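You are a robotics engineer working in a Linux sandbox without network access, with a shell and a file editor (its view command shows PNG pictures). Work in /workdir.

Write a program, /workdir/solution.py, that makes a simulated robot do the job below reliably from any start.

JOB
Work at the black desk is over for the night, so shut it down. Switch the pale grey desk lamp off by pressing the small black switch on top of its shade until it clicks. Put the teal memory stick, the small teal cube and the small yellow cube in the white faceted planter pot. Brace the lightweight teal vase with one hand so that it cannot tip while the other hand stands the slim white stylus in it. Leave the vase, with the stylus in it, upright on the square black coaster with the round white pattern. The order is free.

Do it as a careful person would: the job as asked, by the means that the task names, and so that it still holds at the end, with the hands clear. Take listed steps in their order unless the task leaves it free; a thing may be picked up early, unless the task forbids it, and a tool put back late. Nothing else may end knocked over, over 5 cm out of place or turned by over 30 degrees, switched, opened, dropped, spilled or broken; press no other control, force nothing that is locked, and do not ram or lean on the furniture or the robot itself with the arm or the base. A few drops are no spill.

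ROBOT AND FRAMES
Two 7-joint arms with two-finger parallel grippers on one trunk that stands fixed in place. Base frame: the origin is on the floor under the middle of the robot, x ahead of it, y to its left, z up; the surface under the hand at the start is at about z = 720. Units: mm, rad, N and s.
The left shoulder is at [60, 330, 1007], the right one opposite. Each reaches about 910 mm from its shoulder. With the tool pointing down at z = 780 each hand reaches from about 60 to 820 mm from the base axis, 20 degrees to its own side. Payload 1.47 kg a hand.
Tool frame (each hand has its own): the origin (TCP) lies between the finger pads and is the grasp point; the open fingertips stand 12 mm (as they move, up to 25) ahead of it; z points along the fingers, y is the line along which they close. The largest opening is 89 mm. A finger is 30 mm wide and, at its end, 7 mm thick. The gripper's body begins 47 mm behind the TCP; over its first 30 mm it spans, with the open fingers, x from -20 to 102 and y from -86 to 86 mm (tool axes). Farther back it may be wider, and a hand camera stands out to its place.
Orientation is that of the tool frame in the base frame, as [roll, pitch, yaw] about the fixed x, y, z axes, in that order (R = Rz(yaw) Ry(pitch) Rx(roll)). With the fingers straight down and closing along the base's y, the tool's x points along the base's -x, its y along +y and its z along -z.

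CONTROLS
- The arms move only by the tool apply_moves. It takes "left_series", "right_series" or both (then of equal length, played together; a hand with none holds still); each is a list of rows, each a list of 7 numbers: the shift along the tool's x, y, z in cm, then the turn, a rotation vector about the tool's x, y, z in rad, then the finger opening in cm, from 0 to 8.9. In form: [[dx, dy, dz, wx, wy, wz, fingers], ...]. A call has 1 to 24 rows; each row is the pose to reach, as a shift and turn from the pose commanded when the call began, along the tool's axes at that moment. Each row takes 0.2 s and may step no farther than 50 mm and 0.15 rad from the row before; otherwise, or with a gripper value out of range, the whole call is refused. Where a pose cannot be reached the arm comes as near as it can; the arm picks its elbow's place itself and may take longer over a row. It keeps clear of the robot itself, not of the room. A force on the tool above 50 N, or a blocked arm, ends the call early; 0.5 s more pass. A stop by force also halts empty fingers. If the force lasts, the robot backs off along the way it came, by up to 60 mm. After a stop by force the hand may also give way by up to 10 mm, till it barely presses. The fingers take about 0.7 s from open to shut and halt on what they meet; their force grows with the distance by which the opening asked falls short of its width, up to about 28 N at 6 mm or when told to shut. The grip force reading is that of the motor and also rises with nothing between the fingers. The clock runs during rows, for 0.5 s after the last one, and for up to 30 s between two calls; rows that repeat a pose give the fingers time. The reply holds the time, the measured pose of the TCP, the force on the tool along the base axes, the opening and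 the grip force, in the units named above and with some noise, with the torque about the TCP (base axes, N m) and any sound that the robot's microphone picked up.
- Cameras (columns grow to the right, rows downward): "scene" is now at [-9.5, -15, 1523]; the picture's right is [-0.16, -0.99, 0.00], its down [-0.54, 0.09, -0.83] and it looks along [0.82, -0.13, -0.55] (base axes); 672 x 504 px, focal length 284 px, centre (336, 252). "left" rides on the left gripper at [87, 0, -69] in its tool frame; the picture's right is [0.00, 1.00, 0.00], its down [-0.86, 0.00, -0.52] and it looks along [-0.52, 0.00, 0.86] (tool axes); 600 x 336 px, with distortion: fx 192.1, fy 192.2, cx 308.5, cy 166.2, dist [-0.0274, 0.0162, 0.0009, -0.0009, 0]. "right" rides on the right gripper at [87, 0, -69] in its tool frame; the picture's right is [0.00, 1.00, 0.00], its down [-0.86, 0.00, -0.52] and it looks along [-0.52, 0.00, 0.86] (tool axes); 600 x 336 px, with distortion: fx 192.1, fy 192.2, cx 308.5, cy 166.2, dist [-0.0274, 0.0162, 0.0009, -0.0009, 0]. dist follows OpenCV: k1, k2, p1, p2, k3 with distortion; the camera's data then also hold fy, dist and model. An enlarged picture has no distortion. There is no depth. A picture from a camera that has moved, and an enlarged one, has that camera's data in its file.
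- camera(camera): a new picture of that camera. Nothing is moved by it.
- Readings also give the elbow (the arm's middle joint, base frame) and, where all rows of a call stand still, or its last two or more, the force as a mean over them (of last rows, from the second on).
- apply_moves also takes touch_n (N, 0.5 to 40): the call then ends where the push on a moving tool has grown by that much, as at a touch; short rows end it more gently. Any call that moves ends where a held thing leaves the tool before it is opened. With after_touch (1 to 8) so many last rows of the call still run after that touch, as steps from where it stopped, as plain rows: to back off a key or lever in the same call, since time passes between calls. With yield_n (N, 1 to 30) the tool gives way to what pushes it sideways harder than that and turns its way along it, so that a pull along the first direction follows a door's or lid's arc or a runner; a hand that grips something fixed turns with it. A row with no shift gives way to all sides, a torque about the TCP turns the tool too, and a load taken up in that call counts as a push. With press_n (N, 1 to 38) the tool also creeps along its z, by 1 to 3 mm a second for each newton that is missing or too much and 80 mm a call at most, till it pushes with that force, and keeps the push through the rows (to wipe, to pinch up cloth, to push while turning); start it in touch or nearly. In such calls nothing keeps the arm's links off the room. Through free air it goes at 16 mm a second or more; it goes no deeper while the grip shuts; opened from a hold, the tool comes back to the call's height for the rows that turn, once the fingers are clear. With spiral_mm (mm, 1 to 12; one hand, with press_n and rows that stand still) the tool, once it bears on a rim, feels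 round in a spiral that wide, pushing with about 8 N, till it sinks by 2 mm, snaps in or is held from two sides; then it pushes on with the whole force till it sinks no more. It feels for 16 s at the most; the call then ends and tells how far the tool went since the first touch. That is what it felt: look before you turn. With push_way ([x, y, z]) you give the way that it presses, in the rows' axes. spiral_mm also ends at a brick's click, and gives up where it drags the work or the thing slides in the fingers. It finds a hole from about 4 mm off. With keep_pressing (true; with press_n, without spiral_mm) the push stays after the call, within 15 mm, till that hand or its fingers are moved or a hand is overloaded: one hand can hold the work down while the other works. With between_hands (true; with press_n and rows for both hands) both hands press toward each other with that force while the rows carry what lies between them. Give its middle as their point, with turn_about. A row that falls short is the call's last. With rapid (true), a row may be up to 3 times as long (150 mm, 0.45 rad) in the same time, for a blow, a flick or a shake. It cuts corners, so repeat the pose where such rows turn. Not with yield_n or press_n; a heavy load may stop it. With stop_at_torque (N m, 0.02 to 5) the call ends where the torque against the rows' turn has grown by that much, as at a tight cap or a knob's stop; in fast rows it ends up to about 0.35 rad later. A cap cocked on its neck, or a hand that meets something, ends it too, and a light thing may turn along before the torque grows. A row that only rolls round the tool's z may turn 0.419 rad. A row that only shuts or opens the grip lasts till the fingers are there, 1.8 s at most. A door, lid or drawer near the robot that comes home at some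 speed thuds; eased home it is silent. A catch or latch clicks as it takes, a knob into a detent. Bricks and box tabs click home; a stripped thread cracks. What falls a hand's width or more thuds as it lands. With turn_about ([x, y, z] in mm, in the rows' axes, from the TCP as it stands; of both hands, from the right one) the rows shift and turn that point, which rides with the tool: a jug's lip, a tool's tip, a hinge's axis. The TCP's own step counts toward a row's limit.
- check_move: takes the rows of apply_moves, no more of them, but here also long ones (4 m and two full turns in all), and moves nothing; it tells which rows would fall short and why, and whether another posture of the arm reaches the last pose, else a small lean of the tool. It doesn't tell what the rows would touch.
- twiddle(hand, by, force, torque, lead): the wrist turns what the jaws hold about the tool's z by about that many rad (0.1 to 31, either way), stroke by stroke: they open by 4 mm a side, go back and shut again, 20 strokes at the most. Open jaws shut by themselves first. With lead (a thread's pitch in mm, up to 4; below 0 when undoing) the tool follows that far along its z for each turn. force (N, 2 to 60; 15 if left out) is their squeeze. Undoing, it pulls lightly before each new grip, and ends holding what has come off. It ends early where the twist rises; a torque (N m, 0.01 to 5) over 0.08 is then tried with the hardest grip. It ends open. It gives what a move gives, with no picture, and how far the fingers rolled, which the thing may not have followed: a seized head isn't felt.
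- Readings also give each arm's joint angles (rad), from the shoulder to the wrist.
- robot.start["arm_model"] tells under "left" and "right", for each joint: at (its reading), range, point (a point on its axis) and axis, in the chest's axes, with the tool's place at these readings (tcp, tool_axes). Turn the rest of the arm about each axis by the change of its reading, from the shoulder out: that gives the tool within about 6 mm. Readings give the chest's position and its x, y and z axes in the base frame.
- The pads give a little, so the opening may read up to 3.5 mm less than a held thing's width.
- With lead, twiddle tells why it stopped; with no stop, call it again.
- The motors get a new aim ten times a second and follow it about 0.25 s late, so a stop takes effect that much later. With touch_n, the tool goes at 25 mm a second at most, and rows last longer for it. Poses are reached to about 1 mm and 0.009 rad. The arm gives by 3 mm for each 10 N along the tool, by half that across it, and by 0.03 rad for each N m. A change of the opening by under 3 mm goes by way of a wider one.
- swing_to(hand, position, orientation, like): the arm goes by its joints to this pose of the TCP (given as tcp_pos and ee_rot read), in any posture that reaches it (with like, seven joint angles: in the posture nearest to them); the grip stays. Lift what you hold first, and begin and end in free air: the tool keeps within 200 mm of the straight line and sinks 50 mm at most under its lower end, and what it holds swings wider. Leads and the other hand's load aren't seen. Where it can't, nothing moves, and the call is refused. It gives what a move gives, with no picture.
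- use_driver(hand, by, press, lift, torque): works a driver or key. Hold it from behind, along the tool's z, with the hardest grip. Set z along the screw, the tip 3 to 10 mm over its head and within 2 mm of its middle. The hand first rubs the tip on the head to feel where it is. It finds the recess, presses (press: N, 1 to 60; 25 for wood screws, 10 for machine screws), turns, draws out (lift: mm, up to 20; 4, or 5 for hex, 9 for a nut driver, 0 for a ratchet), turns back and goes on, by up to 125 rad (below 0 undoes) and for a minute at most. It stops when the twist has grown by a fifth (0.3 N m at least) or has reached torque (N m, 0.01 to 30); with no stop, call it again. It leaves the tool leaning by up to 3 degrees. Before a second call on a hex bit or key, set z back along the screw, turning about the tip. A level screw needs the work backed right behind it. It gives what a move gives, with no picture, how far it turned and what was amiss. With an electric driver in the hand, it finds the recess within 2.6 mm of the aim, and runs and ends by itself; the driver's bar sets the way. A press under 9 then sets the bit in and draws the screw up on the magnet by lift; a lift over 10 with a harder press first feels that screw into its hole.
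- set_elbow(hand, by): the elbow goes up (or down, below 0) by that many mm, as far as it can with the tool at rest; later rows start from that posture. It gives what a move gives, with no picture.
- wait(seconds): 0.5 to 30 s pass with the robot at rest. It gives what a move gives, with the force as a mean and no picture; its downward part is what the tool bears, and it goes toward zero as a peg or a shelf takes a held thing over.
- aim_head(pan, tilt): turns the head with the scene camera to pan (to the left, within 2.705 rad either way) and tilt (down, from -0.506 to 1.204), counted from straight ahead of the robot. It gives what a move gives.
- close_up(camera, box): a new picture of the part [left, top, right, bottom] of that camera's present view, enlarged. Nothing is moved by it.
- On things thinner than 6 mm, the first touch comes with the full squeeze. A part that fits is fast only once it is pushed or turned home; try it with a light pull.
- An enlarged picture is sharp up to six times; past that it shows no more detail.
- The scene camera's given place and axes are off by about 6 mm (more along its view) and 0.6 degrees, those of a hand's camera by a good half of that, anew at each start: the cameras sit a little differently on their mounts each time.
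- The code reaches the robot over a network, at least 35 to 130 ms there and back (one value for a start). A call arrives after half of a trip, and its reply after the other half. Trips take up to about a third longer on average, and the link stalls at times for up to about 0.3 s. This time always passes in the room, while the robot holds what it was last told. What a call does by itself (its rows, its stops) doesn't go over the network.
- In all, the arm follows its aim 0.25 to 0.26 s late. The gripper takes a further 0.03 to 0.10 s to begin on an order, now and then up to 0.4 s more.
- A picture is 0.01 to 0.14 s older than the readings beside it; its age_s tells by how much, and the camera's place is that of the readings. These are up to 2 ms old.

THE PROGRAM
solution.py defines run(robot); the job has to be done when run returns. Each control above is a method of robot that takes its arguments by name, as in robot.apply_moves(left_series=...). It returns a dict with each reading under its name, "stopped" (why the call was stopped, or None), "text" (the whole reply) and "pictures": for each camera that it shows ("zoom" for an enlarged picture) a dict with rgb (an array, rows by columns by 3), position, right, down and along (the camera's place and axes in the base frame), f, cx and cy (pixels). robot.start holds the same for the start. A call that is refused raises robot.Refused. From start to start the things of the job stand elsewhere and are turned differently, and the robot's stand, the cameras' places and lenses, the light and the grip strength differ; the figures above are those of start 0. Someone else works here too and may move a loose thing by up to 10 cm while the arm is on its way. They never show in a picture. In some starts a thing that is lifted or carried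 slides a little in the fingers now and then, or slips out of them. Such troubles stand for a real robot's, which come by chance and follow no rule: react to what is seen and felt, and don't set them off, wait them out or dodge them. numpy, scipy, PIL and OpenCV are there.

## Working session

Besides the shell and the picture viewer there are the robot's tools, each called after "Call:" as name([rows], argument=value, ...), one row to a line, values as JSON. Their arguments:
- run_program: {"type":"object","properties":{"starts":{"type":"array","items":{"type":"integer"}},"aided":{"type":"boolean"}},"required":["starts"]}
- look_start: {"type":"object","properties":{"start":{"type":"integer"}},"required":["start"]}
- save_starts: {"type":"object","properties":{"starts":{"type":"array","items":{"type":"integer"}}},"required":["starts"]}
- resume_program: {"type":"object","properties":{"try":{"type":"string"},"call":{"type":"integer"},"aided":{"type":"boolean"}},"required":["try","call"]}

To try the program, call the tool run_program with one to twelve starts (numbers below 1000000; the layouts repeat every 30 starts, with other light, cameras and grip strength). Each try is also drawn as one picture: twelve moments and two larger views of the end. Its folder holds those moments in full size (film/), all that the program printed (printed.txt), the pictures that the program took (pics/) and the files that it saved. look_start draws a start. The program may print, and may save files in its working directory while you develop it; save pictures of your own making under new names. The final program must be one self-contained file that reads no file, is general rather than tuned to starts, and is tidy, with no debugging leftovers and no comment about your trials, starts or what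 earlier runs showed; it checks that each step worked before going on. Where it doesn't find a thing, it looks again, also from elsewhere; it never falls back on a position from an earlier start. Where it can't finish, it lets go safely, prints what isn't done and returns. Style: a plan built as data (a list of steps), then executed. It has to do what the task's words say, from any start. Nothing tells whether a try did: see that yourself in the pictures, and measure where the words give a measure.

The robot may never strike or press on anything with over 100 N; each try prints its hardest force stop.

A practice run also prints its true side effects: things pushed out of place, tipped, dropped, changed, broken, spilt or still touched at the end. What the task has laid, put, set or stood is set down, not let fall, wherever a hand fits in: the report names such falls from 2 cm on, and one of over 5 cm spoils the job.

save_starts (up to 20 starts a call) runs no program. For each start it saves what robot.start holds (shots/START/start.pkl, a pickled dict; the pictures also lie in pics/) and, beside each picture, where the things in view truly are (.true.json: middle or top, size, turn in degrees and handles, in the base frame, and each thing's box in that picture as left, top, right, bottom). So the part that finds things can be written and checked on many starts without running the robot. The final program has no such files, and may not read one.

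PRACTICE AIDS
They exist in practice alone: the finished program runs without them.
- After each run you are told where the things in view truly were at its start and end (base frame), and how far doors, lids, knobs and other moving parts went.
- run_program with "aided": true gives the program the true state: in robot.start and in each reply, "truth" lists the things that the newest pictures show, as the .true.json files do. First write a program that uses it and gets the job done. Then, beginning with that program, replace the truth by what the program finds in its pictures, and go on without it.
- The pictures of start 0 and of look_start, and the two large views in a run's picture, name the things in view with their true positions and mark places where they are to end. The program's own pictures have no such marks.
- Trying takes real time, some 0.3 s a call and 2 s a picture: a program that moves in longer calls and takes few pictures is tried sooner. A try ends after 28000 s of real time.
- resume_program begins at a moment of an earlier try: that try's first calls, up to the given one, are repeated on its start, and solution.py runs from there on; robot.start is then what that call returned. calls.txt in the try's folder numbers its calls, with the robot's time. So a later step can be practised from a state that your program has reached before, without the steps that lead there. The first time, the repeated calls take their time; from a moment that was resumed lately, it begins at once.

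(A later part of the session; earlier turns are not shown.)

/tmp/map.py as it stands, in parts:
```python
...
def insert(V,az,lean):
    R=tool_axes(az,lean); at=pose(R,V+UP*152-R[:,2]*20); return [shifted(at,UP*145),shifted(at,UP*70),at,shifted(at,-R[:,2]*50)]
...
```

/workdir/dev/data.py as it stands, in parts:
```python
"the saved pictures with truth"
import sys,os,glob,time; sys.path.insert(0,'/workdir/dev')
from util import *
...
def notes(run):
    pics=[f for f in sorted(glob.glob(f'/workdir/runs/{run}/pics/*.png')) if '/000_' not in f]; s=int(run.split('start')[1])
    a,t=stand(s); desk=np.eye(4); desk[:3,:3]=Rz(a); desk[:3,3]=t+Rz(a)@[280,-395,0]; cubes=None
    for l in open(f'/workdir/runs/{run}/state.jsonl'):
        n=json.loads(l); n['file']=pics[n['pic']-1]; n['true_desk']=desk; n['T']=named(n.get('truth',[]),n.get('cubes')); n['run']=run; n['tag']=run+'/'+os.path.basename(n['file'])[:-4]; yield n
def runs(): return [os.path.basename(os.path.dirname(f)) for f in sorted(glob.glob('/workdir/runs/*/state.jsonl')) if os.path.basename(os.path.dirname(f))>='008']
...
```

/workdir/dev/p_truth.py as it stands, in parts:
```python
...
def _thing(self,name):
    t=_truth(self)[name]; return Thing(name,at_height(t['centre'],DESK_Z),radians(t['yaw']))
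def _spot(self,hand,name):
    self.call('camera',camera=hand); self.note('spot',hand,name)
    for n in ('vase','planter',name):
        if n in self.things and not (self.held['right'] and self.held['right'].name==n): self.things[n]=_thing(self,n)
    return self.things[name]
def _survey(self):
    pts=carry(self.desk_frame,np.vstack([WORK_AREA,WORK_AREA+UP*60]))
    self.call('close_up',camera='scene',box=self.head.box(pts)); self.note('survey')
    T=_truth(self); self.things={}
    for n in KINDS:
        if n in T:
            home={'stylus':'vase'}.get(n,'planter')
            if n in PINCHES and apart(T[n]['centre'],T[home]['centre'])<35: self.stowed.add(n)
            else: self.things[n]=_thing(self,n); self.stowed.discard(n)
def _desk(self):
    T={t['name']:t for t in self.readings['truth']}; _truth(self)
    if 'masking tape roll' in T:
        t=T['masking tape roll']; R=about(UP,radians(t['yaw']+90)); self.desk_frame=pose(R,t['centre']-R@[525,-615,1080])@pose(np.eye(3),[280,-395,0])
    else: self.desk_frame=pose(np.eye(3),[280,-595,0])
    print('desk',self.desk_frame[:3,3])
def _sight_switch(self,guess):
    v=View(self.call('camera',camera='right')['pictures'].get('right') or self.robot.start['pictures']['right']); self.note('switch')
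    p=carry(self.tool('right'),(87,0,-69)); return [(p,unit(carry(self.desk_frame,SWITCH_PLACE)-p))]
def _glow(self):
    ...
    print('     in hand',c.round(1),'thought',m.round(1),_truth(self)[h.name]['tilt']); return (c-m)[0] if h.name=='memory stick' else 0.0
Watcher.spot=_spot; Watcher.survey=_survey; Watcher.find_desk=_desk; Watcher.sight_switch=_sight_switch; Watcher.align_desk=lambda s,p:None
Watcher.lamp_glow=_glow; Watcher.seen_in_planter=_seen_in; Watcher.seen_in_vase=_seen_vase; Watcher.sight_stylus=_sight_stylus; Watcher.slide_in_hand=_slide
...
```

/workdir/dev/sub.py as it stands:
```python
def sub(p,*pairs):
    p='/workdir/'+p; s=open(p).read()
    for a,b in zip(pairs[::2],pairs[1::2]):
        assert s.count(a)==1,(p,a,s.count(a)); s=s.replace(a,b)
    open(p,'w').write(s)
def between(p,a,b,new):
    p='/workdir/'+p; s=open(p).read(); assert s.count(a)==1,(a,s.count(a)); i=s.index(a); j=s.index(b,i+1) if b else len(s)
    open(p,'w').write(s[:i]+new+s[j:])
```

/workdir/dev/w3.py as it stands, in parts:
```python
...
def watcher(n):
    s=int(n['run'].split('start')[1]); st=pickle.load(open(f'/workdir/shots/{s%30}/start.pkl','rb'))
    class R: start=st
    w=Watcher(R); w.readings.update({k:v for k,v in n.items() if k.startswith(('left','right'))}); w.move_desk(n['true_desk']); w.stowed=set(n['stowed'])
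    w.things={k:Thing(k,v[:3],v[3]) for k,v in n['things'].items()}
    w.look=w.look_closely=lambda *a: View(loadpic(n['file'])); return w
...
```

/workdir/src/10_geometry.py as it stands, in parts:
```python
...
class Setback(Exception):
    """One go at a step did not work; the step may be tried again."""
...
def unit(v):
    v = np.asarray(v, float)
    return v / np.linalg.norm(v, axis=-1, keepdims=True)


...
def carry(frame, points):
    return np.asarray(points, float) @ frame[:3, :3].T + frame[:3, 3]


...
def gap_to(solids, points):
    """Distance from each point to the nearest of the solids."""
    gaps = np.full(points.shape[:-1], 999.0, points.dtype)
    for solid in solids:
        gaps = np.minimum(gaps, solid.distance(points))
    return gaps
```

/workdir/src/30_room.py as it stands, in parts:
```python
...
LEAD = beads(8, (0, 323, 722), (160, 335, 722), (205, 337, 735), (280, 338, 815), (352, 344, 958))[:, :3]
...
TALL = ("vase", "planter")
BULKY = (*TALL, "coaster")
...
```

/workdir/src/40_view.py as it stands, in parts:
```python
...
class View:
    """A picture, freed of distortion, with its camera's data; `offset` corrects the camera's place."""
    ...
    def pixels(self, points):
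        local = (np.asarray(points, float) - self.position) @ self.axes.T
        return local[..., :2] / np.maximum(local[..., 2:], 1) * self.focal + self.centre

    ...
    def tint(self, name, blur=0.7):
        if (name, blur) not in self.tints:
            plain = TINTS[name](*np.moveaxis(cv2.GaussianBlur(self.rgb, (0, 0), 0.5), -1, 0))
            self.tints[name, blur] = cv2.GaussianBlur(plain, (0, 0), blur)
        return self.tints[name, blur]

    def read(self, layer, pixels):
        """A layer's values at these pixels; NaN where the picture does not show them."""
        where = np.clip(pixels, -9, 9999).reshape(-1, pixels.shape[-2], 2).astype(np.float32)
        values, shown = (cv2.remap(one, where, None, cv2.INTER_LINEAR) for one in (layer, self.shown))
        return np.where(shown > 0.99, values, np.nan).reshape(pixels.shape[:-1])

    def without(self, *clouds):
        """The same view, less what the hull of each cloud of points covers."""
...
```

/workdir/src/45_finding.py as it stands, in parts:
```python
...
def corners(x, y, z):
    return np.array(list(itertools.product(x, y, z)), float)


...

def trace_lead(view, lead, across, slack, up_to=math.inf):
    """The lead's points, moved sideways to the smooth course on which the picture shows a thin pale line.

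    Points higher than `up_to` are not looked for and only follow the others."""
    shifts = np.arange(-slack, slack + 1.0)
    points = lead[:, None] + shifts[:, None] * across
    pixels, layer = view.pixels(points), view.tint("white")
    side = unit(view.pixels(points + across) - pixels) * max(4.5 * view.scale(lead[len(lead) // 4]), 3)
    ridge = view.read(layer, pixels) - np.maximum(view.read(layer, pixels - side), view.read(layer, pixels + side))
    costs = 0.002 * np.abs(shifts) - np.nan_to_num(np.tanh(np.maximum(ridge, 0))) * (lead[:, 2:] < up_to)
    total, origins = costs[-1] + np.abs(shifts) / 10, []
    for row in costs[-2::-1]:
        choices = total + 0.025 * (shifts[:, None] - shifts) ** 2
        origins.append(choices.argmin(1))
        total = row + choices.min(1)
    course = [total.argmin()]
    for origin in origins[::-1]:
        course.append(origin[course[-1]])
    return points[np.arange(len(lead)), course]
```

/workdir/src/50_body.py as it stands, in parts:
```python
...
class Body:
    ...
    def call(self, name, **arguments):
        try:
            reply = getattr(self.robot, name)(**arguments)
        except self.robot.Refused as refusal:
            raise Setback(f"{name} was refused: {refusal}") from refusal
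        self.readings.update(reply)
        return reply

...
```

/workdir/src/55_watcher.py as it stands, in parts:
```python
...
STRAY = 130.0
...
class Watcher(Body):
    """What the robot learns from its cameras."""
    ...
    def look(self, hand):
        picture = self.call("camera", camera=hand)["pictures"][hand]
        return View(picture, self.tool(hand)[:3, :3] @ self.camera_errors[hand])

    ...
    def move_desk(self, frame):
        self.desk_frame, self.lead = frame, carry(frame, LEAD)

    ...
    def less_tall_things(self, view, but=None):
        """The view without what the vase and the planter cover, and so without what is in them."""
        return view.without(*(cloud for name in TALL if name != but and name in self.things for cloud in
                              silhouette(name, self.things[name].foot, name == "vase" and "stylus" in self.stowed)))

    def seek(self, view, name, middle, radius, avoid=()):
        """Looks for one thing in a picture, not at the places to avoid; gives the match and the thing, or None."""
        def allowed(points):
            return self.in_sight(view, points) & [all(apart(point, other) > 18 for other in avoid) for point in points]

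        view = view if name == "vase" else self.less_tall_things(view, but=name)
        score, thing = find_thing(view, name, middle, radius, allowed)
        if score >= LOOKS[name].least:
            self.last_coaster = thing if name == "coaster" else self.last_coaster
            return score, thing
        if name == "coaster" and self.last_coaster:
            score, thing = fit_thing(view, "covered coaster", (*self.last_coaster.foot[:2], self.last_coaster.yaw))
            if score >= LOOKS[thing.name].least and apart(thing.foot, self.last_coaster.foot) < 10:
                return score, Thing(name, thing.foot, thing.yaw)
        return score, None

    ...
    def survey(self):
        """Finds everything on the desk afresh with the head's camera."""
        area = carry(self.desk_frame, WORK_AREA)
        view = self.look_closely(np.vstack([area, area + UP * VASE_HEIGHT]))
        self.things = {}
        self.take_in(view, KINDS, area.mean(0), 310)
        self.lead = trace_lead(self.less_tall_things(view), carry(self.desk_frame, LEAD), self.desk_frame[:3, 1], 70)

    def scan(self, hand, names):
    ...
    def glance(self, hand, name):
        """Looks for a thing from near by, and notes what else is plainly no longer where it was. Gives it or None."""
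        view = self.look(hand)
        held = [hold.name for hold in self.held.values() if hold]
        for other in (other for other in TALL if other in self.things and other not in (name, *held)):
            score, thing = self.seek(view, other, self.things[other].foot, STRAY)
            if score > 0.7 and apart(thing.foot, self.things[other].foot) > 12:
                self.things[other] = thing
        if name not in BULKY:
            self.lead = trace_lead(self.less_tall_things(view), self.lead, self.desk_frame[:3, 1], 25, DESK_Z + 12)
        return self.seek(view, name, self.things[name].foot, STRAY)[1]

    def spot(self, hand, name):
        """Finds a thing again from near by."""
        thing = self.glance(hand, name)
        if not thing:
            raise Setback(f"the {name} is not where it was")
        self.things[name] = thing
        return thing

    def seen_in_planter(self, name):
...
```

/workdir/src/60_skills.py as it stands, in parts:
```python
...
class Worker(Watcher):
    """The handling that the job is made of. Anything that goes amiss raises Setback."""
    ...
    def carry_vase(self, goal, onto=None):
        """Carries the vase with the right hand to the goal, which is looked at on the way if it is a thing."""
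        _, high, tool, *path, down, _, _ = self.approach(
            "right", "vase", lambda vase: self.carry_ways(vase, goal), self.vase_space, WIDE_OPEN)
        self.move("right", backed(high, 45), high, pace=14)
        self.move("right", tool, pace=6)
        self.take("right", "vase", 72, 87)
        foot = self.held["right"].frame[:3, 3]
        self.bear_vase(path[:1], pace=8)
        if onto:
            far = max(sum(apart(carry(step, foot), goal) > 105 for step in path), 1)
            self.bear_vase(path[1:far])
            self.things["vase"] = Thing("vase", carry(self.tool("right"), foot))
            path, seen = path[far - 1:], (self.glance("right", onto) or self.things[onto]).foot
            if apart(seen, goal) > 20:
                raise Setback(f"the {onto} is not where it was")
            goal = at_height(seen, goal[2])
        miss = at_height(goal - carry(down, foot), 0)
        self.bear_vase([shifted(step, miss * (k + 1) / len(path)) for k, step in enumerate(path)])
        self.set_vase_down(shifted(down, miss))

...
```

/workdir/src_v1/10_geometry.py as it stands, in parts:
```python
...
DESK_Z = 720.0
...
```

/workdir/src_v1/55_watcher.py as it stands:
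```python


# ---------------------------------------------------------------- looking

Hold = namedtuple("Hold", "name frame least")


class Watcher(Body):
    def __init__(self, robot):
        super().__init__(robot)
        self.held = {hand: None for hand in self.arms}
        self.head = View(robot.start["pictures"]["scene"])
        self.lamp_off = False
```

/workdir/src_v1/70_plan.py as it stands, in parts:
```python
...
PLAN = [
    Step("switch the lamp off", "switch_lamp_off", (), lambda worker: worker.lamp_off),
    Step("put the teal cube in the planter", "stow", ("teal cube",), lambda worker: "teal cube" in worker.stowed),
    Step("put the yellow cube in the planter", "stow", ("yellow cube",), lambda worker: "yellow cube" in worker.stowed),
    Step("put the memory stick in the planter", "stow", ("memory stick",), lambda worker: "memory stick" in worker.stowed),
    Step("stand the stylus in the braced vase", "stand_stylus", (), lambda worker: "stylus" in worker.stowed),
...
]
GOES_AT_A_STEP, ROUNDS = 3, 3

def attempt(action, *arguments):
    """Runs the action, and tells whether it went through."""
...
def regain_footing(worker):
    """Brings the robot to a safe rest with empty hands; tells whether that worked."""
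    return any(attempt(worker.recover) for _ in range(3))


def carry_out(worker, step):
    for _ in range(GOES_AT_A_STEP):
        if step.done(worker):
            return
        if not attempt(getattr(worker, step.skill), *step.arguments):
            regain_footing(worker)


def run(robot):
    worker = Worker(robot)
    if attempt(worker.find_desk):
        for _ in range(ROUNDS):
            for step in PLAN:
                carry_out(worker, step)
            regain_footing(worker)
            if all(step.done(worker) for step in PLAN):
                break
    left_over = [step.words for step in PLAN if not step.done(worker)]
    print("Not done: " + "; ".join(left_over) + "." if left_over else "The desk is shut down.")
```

View /workdir/pics/m.png

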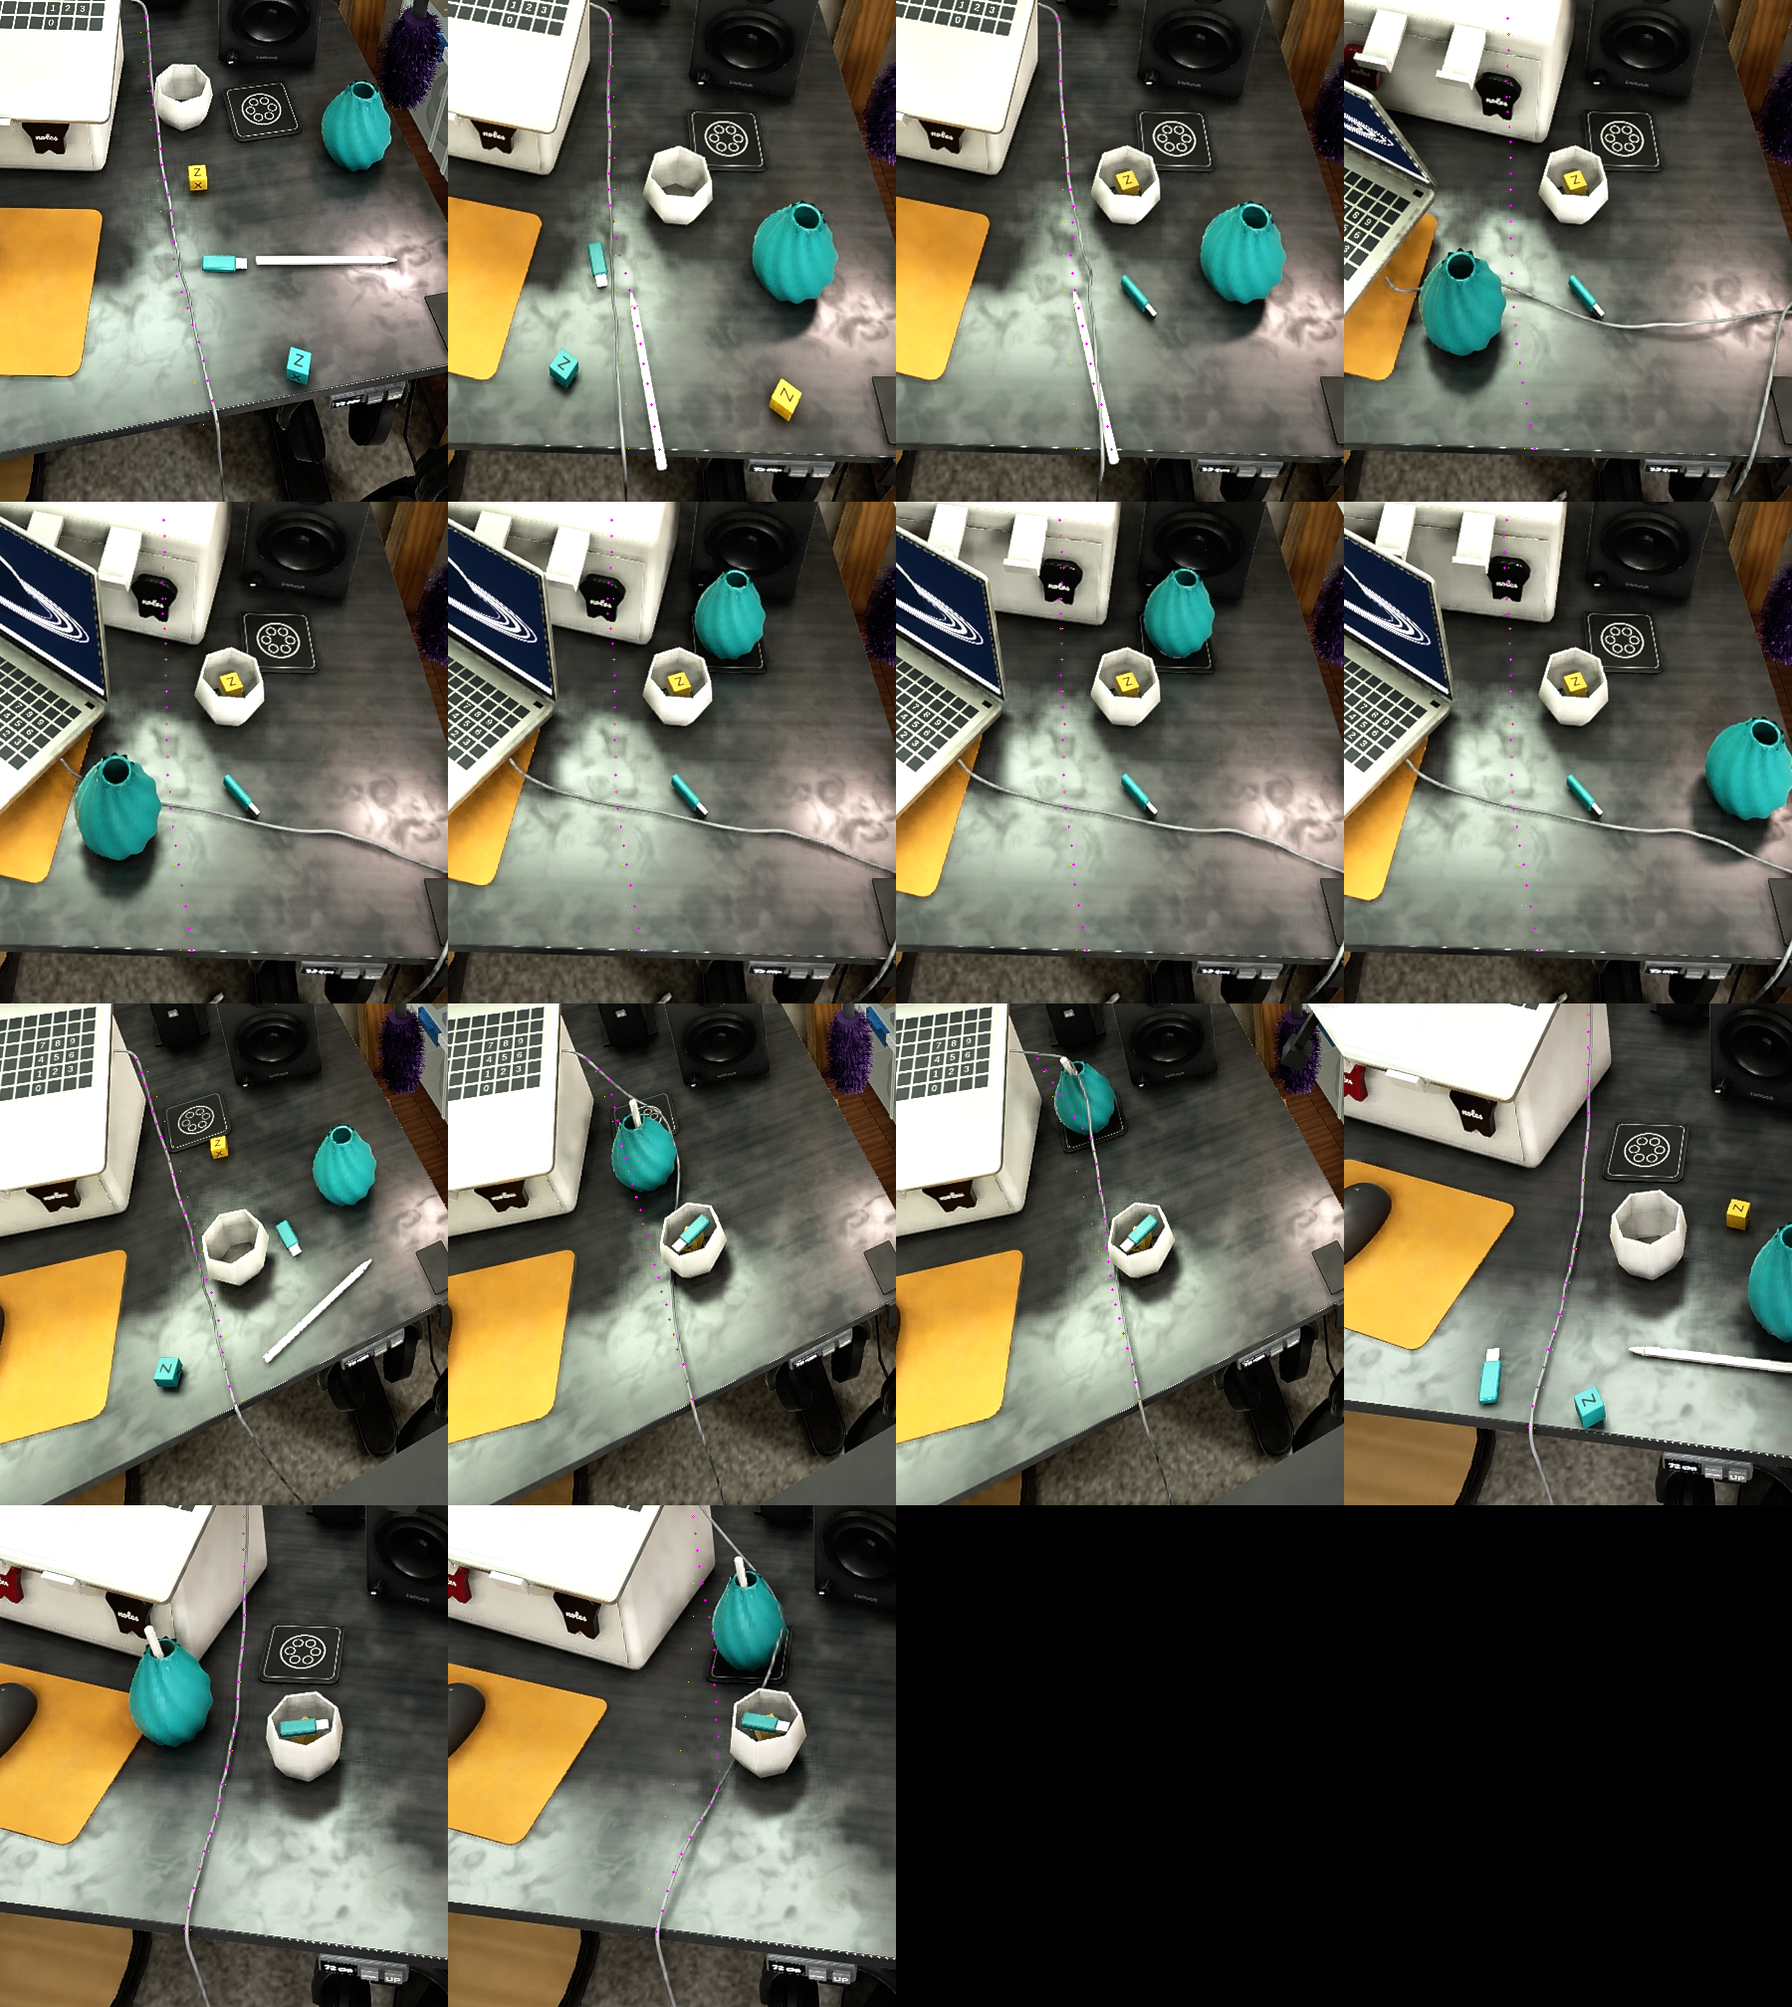

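```bash
cd /workdir && python3 - <<'E'
import sys; sys.path.insert(0,'/workdir/dev')
from sub import *
between('src/45_finding.py','''    pixels, layer = view.pixels(points), view.tint("white")''','''    total, origins''','''    pixels, layer = view.pixels(points), view.tint("light", 0.4)
    step = view.pixels(points + across) - pixels
    side = unit(step) * np.clip(3.5 * np.linalg.norm(step, axis=2, keepdims=True), 2.5, 9)
    on, left, right = (view.read(layer, pixels + k * side) for k in (0, -1, 1))
    line = np.maximum(on - np.maximum(left, right), (np.minimum(left, right) - on) / 1.5)
    costs = 0.003 * np.abs(shifts) - np.nan_to_num(np.tanh(3 * np.maximum(line, 0))) * (lead[:, 2:] < up_to)
''')
sub('src/45_finding.py','shows a thin pale line','shows a thin line')
sub('src/55_watcher.py','''        self.lead = trace_lead(self.less_tall_things(view), carry(self.desk_frame, LEAD), self.desk_frame[:3, 1], 70)
''','''        self.lead = trace_lead(self.less_all_things(view), carry(self.desk_frame, LEAD), self.desk_frame[:3, 1], 70)
''','''        if name not in BULKY:
            self.lead = trace_lead(self.less_tall_things(view), self.lead, self.desk_frame[:3, 1], 25, DESK_Z + 12)
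        return self.seek(view, name, self.things[name].foot, STRAY)[1]
''','''        _, thing = self.seek(view, name, self.things[name].foot, STRAY)
        self.things[name] = thing or self.things[name]
        if name not in BULKY:
            self.lead = trace_lead(self.less_all_things(view), self.lead, self.desk_frame[:3, 1], 20, DESK_Z + 12)
        return thing
''','''        thing = self.glance(hand, name)
        if not thing:
            raise Setback(f"the {name} is not where it was")
        self.things[name] = thing
        return thing
''','''        if not self.glance(hand, name):
            raise Setback(f"the {name} is not where it was")
        return self.things[name]
''','''    def seek(self''','''    def less_all_things(self, view):
        solids = [solid for name, thing in self.things.items() if name not in TALL for solid in thing.solids()]
        return self.less_tall_things(view).without(*(
            solid.middle + corners(*[(-1, 1)] * 3) * solid.half @ solid.rotation.T for solid in solids))

    def seek(self''')
sub('src/60_skills.py','''            path, seen = path[far - 1:], (self.glance("right", onto) or self.things[onto]).foot
''','''            self.glance("right", onto)
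            path, seen = path[far - 1:], self.things[onto].foot
''')
E
cat > dev/w6.py <<'E'
from w3 import *
ims=[]
for run in runs():
  for n in notes(run):
    k=n['what'][0]
    if run[:3]=='009' or run=='010_start31' and n['pic']>21: continue
    w=watcher(n)
    if k=='survey' and (n['pic']==5 or run=='010_start31' and n['pic']==17): w.survey(); lead=w.lead
    elif k=='spot' and n['what'][2] in('stylus','memory stick'): w.glance(*n['what'][1:])
    else: continue
    v=w.look(); im=np.clip(v.rgb*1.3,0,255).astype(np.uint8)
    for p in v.pixels(w.lead): cv2.circle(im,tuple(p.round().clip(-999,999).astype(int)),1,(255,0,255),-1)
    for p in v.pixels(carry(w.desk_frame,LEAD))[::2]: cv2.circle(im,tuple(p.round().clip(-999,999).astype(int)),0,(255,255,0),-1)
    ims.append(im[-336:,:600]); print(n['tag'],((w.lead-carry(w.desk_frame,LEAD))@w.desk_frame[:3,1])[:24:2].round())
ims+=[ims[0]*0]*(-len(ims)%3)
Image.fromarray(np.vstack([np.hstack(ims[k:k+3]) for k in range(0,len(ims),3)])).save('/workdir/pics/m.png')
E
cd dev; python3 -W ignore w6.py
```

```text
008_start0/018_zoom [-13. -13. -13. -14. -13. -12. -13. -14. -12. -13. -11. -11.]
008_start0/056_right [2. 5. 4. 4. 4. 2. 2. 2. 3. 2. 1. 0.]
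008_start0/087_right [7. 6. 7. 6. 5. 6. 4. 3. 0. 2. 0. 0.]
010_start31/020_zoom [5. 5. 5. 5. 7. 5. 2. 5. 6. 3. 6. 4.]
010_start31/056_right [4. 4. 4. 4. 4. 4. 4. 4. 4. 4. 4. 2.]
010_start31/070_right [ -9. -10.  -8.  -6.  -4.  -2.  -1.   0.  -1.  -2.  -3.  -1.]
010_start31/082_right [0. 0. 0. 0. 0. 0. 0. 0. 0. 1. 1. 0.]
010_start31/092_zoom [-20. -20. -22. -25. -29. -29. -27. -26. -26. -27. -23. -21.]
010_start31/112_right [-18. -19. -18. -16. -13.  -9.  -6.   0.   2.   1.   0.   0.]
010_start31/124_right [-13. -13. -12.  -8.  -8.  -8.  -9.  -8.  -6.  -3.   1.   0.]
010_start47/018_zoom [ 9.  9.  6.  8.  8.  7.  7.  8.  8. 12. 10.  8.]
010_start47/055_right [-9. -9. -8. -6. -6. -7. -5. -3. -1.  0.  0.  0.]
010_start47/070_right [0. 0. 0. 0. 0. 0. 0. 0. 0. 0. 0. 0.]
010_start47/107_right [2. 2. 2. 2. 2. 2. 2. 2. 0. 0. 0. 0.]
010_start59/019_zoom [2. 2. 2. 1. 1. 3. 2. 2. 3. 2. 2. 1.]
010_start59/055_right [ 0.  0.  0.  0.  0.  0.  0.  3. -1. -2. -3. -1.]
010_start59/090_right [17. 17. 16. 14. 12.  9.  6.  2. -2.  0.  0.  0.]
```

View /workdir/pics/m.png

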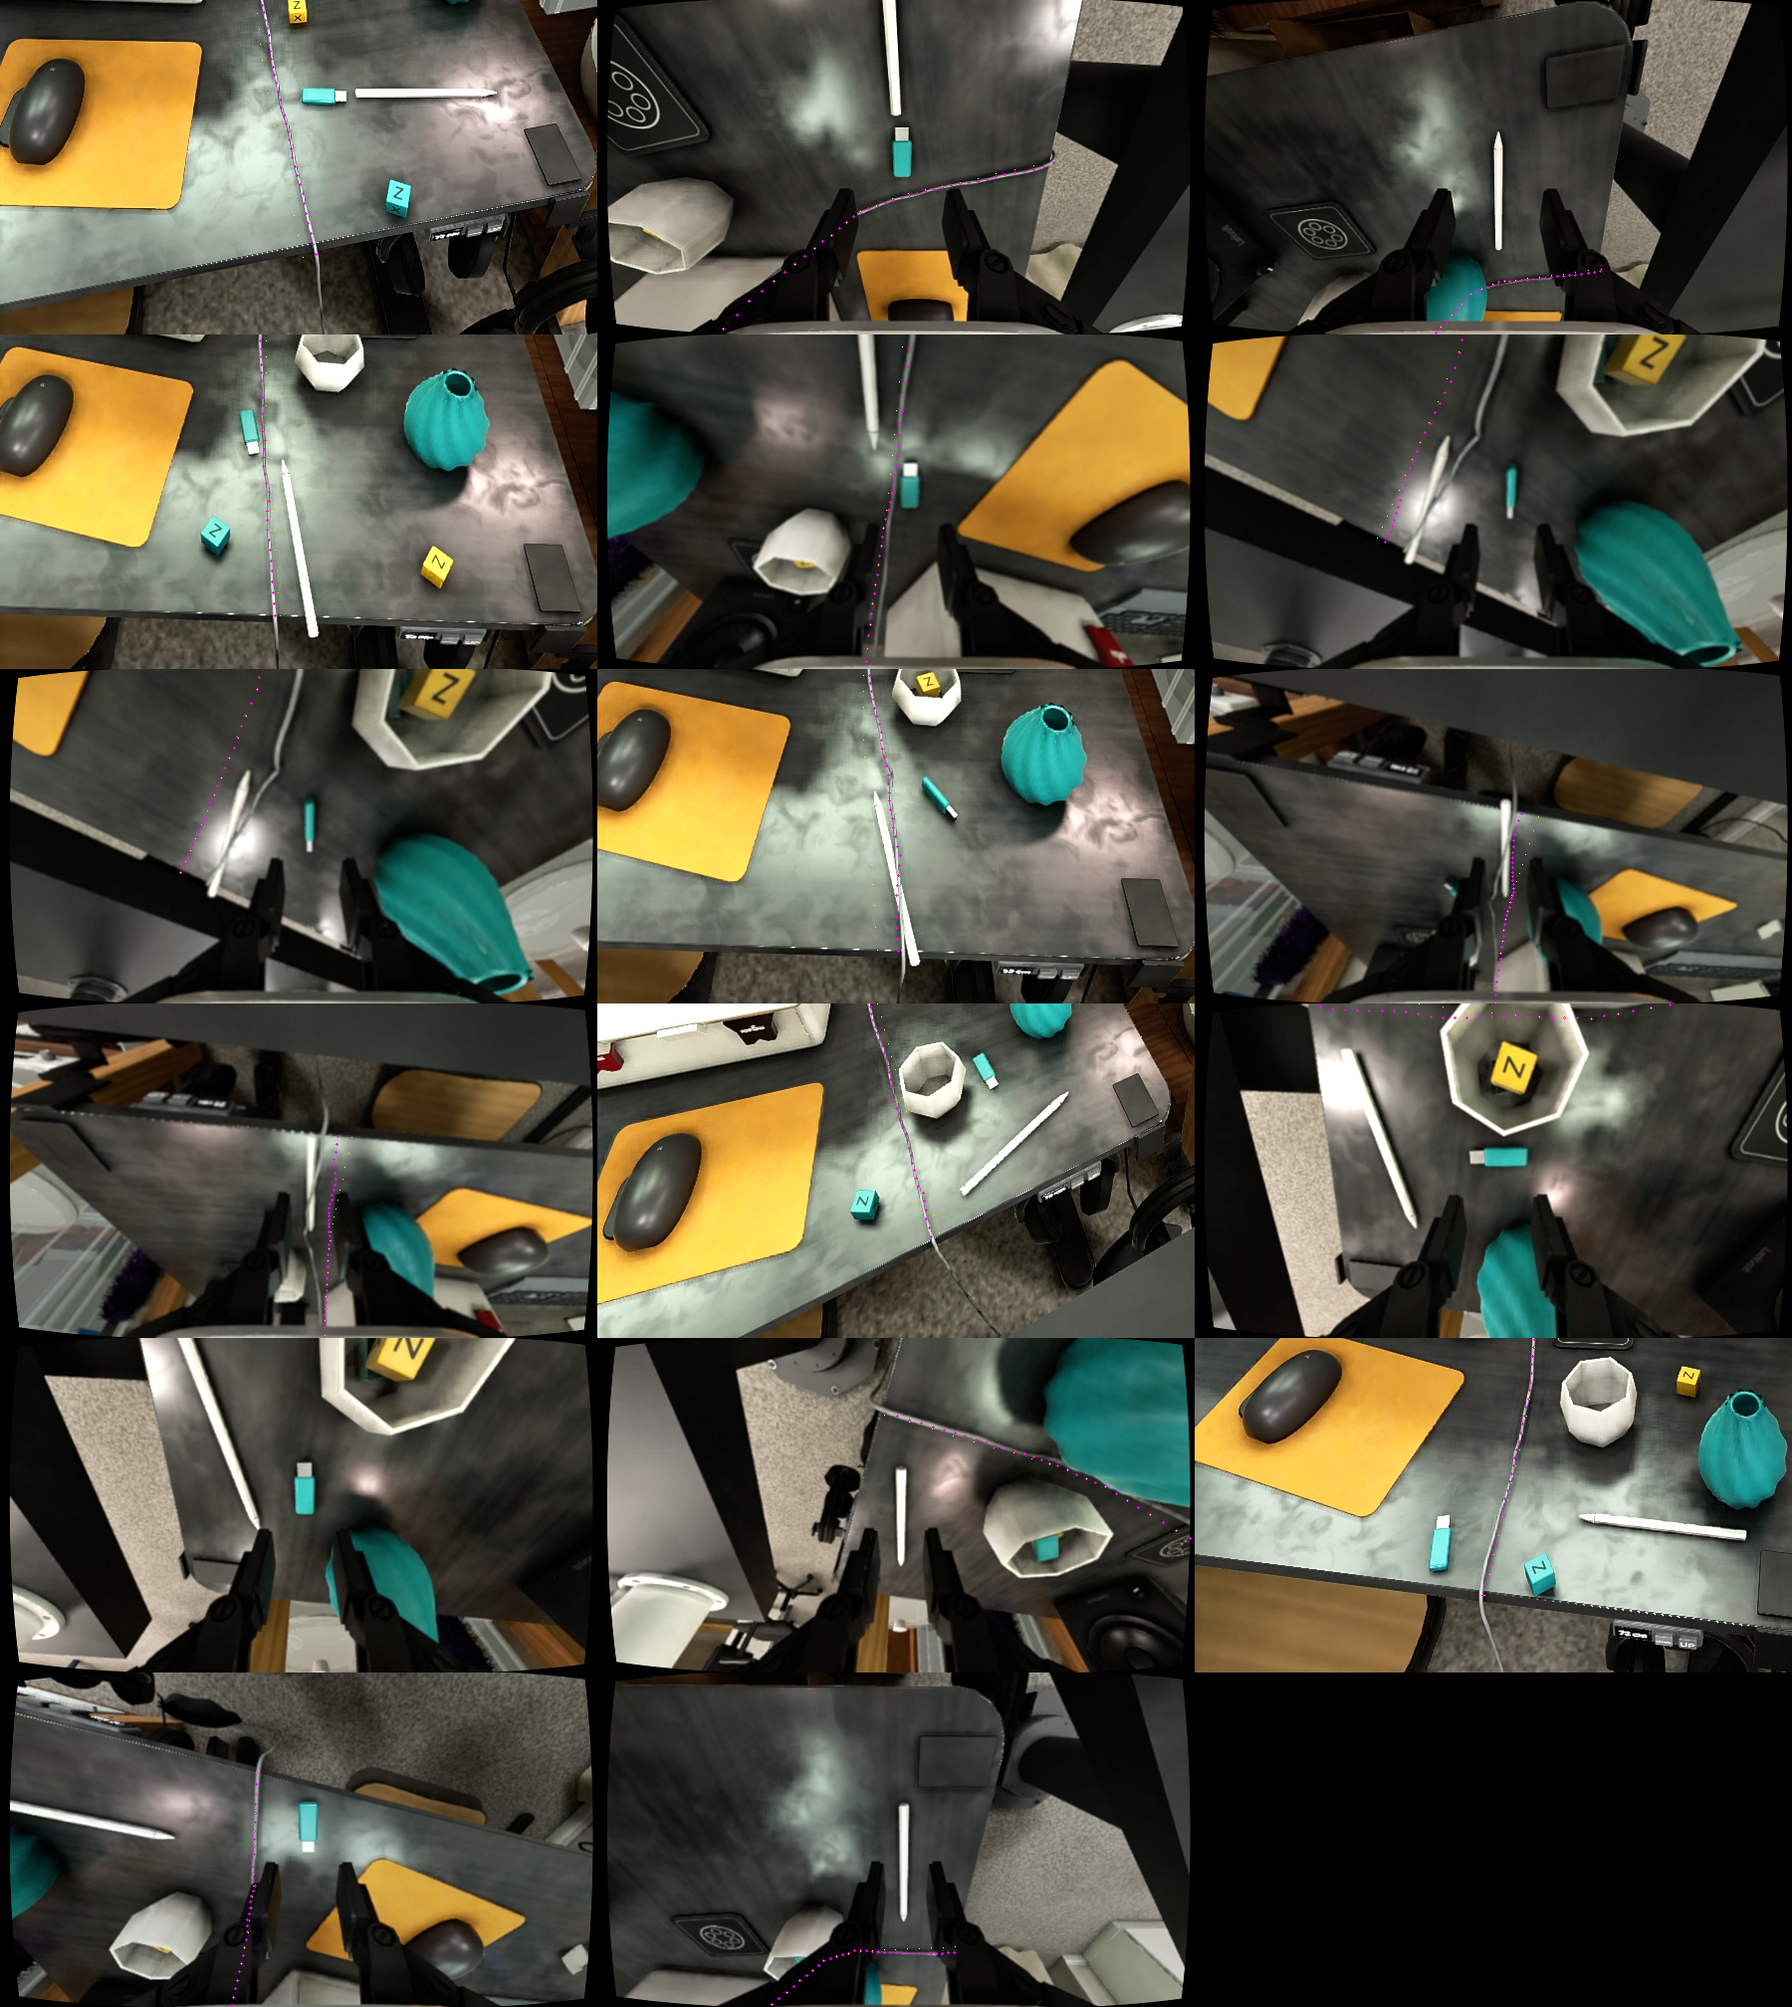

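```bash
cd /workdir && python3 - <<'E'
import sys; sys.path.insert(0,'/workdir/dev')
from sub import *
sub('src/45_finding.py','slack, up_to=math.inf):','slack, watched=True):','Points higher than `up_to` are not looked for and only follow the others.','Points that are not `watched` are not looked for and only follow the others.',' * (lead[:, 2:] < up_to)',' * np.reshape(watched, (-1, 1))')
sub('src/55_watcher.py','''            self.lead = trace_lead(self.less_all_things(view), self.lead, self.desk_frame[:3, 1], 20, DESK_Z + 12)
''','''            near = (self.lead[:, 2] < DESK_Z + 12) & (gap_to(self.things[name].solids(), self.lead) < 50)
            self.lead = trace_lead(self.less_all_things(view), self.lead, self.desk_frame[:3, 1], 12, near)
''')
between('src/70_plan.py','def run(robot)',None,'''def run(robot):
    worker = Worker(robot)
    if attempt(worker.find_desk):
        for worker.lead_give in LEAD_GIVE_BY_ROUND:
            for step in PLAN:
                carry_out(worker, step)
            if not worker.at_rest:
                regain_footing(worker)
            if all(step.done(worker) for step in PLAN):
                break
    left_over = [step.words for step in PLAN if not step.done(worker)]
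    print("Not done: " + "; ".join(left_over) + "." if left_over else "The desk is shut down.")
''')
sub('src/70_plan.py','GOES_AT_A_STEP, ROUNDS = 3, 3','''GOES_AT_A_STEP = 3
# The plan is gone through up to three times; each time the hand may push the hanging lead farther aside (mm).
LEAD_GIVE_BY_ROUND = (20.0, 35.0, 55.0)''','''            if not worker.at_rest:
                regain_footing(worker)
''','')
s=open('/workdir/dev/p_truth.py').read()
a=s.index('def _spot'); b=s.index('def _survey')
s=s[:a]+'''def _glance(self,hand,name):
    self.call('camera',camera=hand); self.note('spot',hand,name)
    for n in ('vase','planter',name):
        if n in self.things and not (self.held['right'] and self.held['right'].name==n): self.things[n]=_thing(self,n)
    return self.things[name]
'''+s[b:]
s=s.replace("    print('desk'","    self.move_desk(self.desk_frame); self.lead=self.lead+self.desk_frame[:3,1]*1.5\n    print('desk'").replace('Watcher.spot=_spot','Watcher.glance=_glance; Watcher.calibrate=lambda *a:None').replace("    v=View(self.call('camera',camera='right')['pictures'].get('right') or self.robot.start['pictures']['right']); self.note('switch')\n","")
open('/workdir/dev/p_truth.py','w').write(s)
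E
./build.sh dev/p_log.py dev/p_truth.py && (time timeout 570 ./off.sh 0 1 2 3 4 5 6 7 8 9 10 11 12 13)
```

```text
1910 solution.py
0 AttributeError("'Pinch' object has no attribute 'aside'") run carry_out attempt stand_stylus lower_stylus _sight_stylus sim 129 cpu 21 calls 87 swings 0 {'gap': 17.3, 'lead': 11.9, 'strain': 0.8} short 0 [] []
1 AttributeError("'Pinch' object has no attribute 'aside'") run carry_out attempt stand_stylus lower_stylus _sight_stylus sim 155 cpu 26 calls 98 swings 0 {'gap': -4.3, 'lead': 6.0, 'strain': 0.3} short 0 [''] []
2 AttributeError("'Pinch' object has no attribute 'aside'") run carry_out attempt stand_stylus lower_stylus _sight_stylus sim 132 cpu 24 calls 85 swings 0 {'gap': 2.9, 'lead': 2.9, 'strain': 0.1} short 0 [] []
3 AttributeError("'Pinch' object has no attribute 'aside'") run carry_out attempt stand_stylus lower_stylus _sight_stylus sim 129 cpu 25 calls 84 swings 0 {'gap': 22.2, 'lead': 9.2, 'strain': 0.9} short 3 [] []
4 AttributeError("'Pinch' object has no attribute 'aside'") run carry_out attempt stand_stylus lower_stylus _sight_stylus sim 114 cpu 22 calls 78 swings 0 {'gap': 31.0, 'lead': 18.6, 'strain': 0.1} short 0 [] ['Setback: the right hand has no room to take the yellow cube.', 'Setback: the right hand has no room to take the yellow 
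5 AttributeError("'Pinch' object has no attribute 'aside'") run carry_out attempt stand_stylus lower_stylus _sight_stylus sim 141 cpu 24 calls 87 swings 0 {'gap': 18.9, 'lead': -5.5, 'strain': 0.1} short 0 [] []
6 AttributeError("'Pinch' object has no attribute 'aside'") run carry_out attempt stand_stylus lower_stylus _sight_stylus sim 135 cpu 20 calls 87 swings 0 {'gap': 16.0, 'lead': 50.2, 'strain': 0.3} short 0 [] []
7 ok sim 357 cpu 83 calls 236 swings 0 {'gap': 10.7, 'lead': 3.7, 'strain': 0.1} short 0 ['[370. -45. 720.]', '[634. -33. 724.]', '[370. -10. 720.]', '[634. -33. 724.]', '[370. -10. 720.]'] ['Setback: the right fingers missed the stylus.', 'Setback: the right fingers missed the stylus.', 'Setback: the right fingers missed the st
8 AttributeError("'Pinch' object has no attribute 'aside'") run carry_out attempt stand_stylus lower_stylus _sight_stylus sim 119 cpu 18 calls 74 swings 0 {'gap': 18.3, 'lead': 26.3, 'strain': 0.0} short 0 [] []
9 AttributeError("'Pinch' object has no attribute 'aside'") run carry_out attempt stand_stylus lower_stylus _sight_stylus sim 128 cpu 31 calls 85 swings 0 {'gap': 13.0, 'lead': 16.8, 'strain': 0.2} short 0 [] []
10 AttributeError("'Pinch' object has no attribute 'aside'") run carry_out attempt stand_stylus lower_stylus _sight_stylus sim 136 cpu 20 calls 88 swings 2 {'gap': 20.2, 'lead': 25.6, 'strain': 0.4} short 0 [] []
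11 AttributeError("'Pinch' object has no attribute 'aside'") run carry_out attempt stand_stylus lower_stylus _sight_stylus sim 149 cpu 35 calls 90 swings 0 {'gap': 15.3, 'lead': -4.8, 'strain': 0.8} short 0 [] []
12 AttributeError("'Pinch' object has no attribute 'aside'") run carry_out attempt stand_stylus lower_stylus _sight_stylus sim 121 cpu 20 calls 84 swings 0 {'gap': 18.3, 'lead': 2.4, 'strain': 0.1} short 0 [] []
13 AttributeError("'Pinch' object has no attribute 'aside'") run carry_out attempt stand_stylus lower_stylus _sight_stylus sim 135 cpu 34 calls 87 swings 0 {'gap': 7.5, 'lead': -7.3, 'strain': 0.4} short 0 [] []
real	4m17.922s
user	6m36.322s
sys	0m2.661s
```

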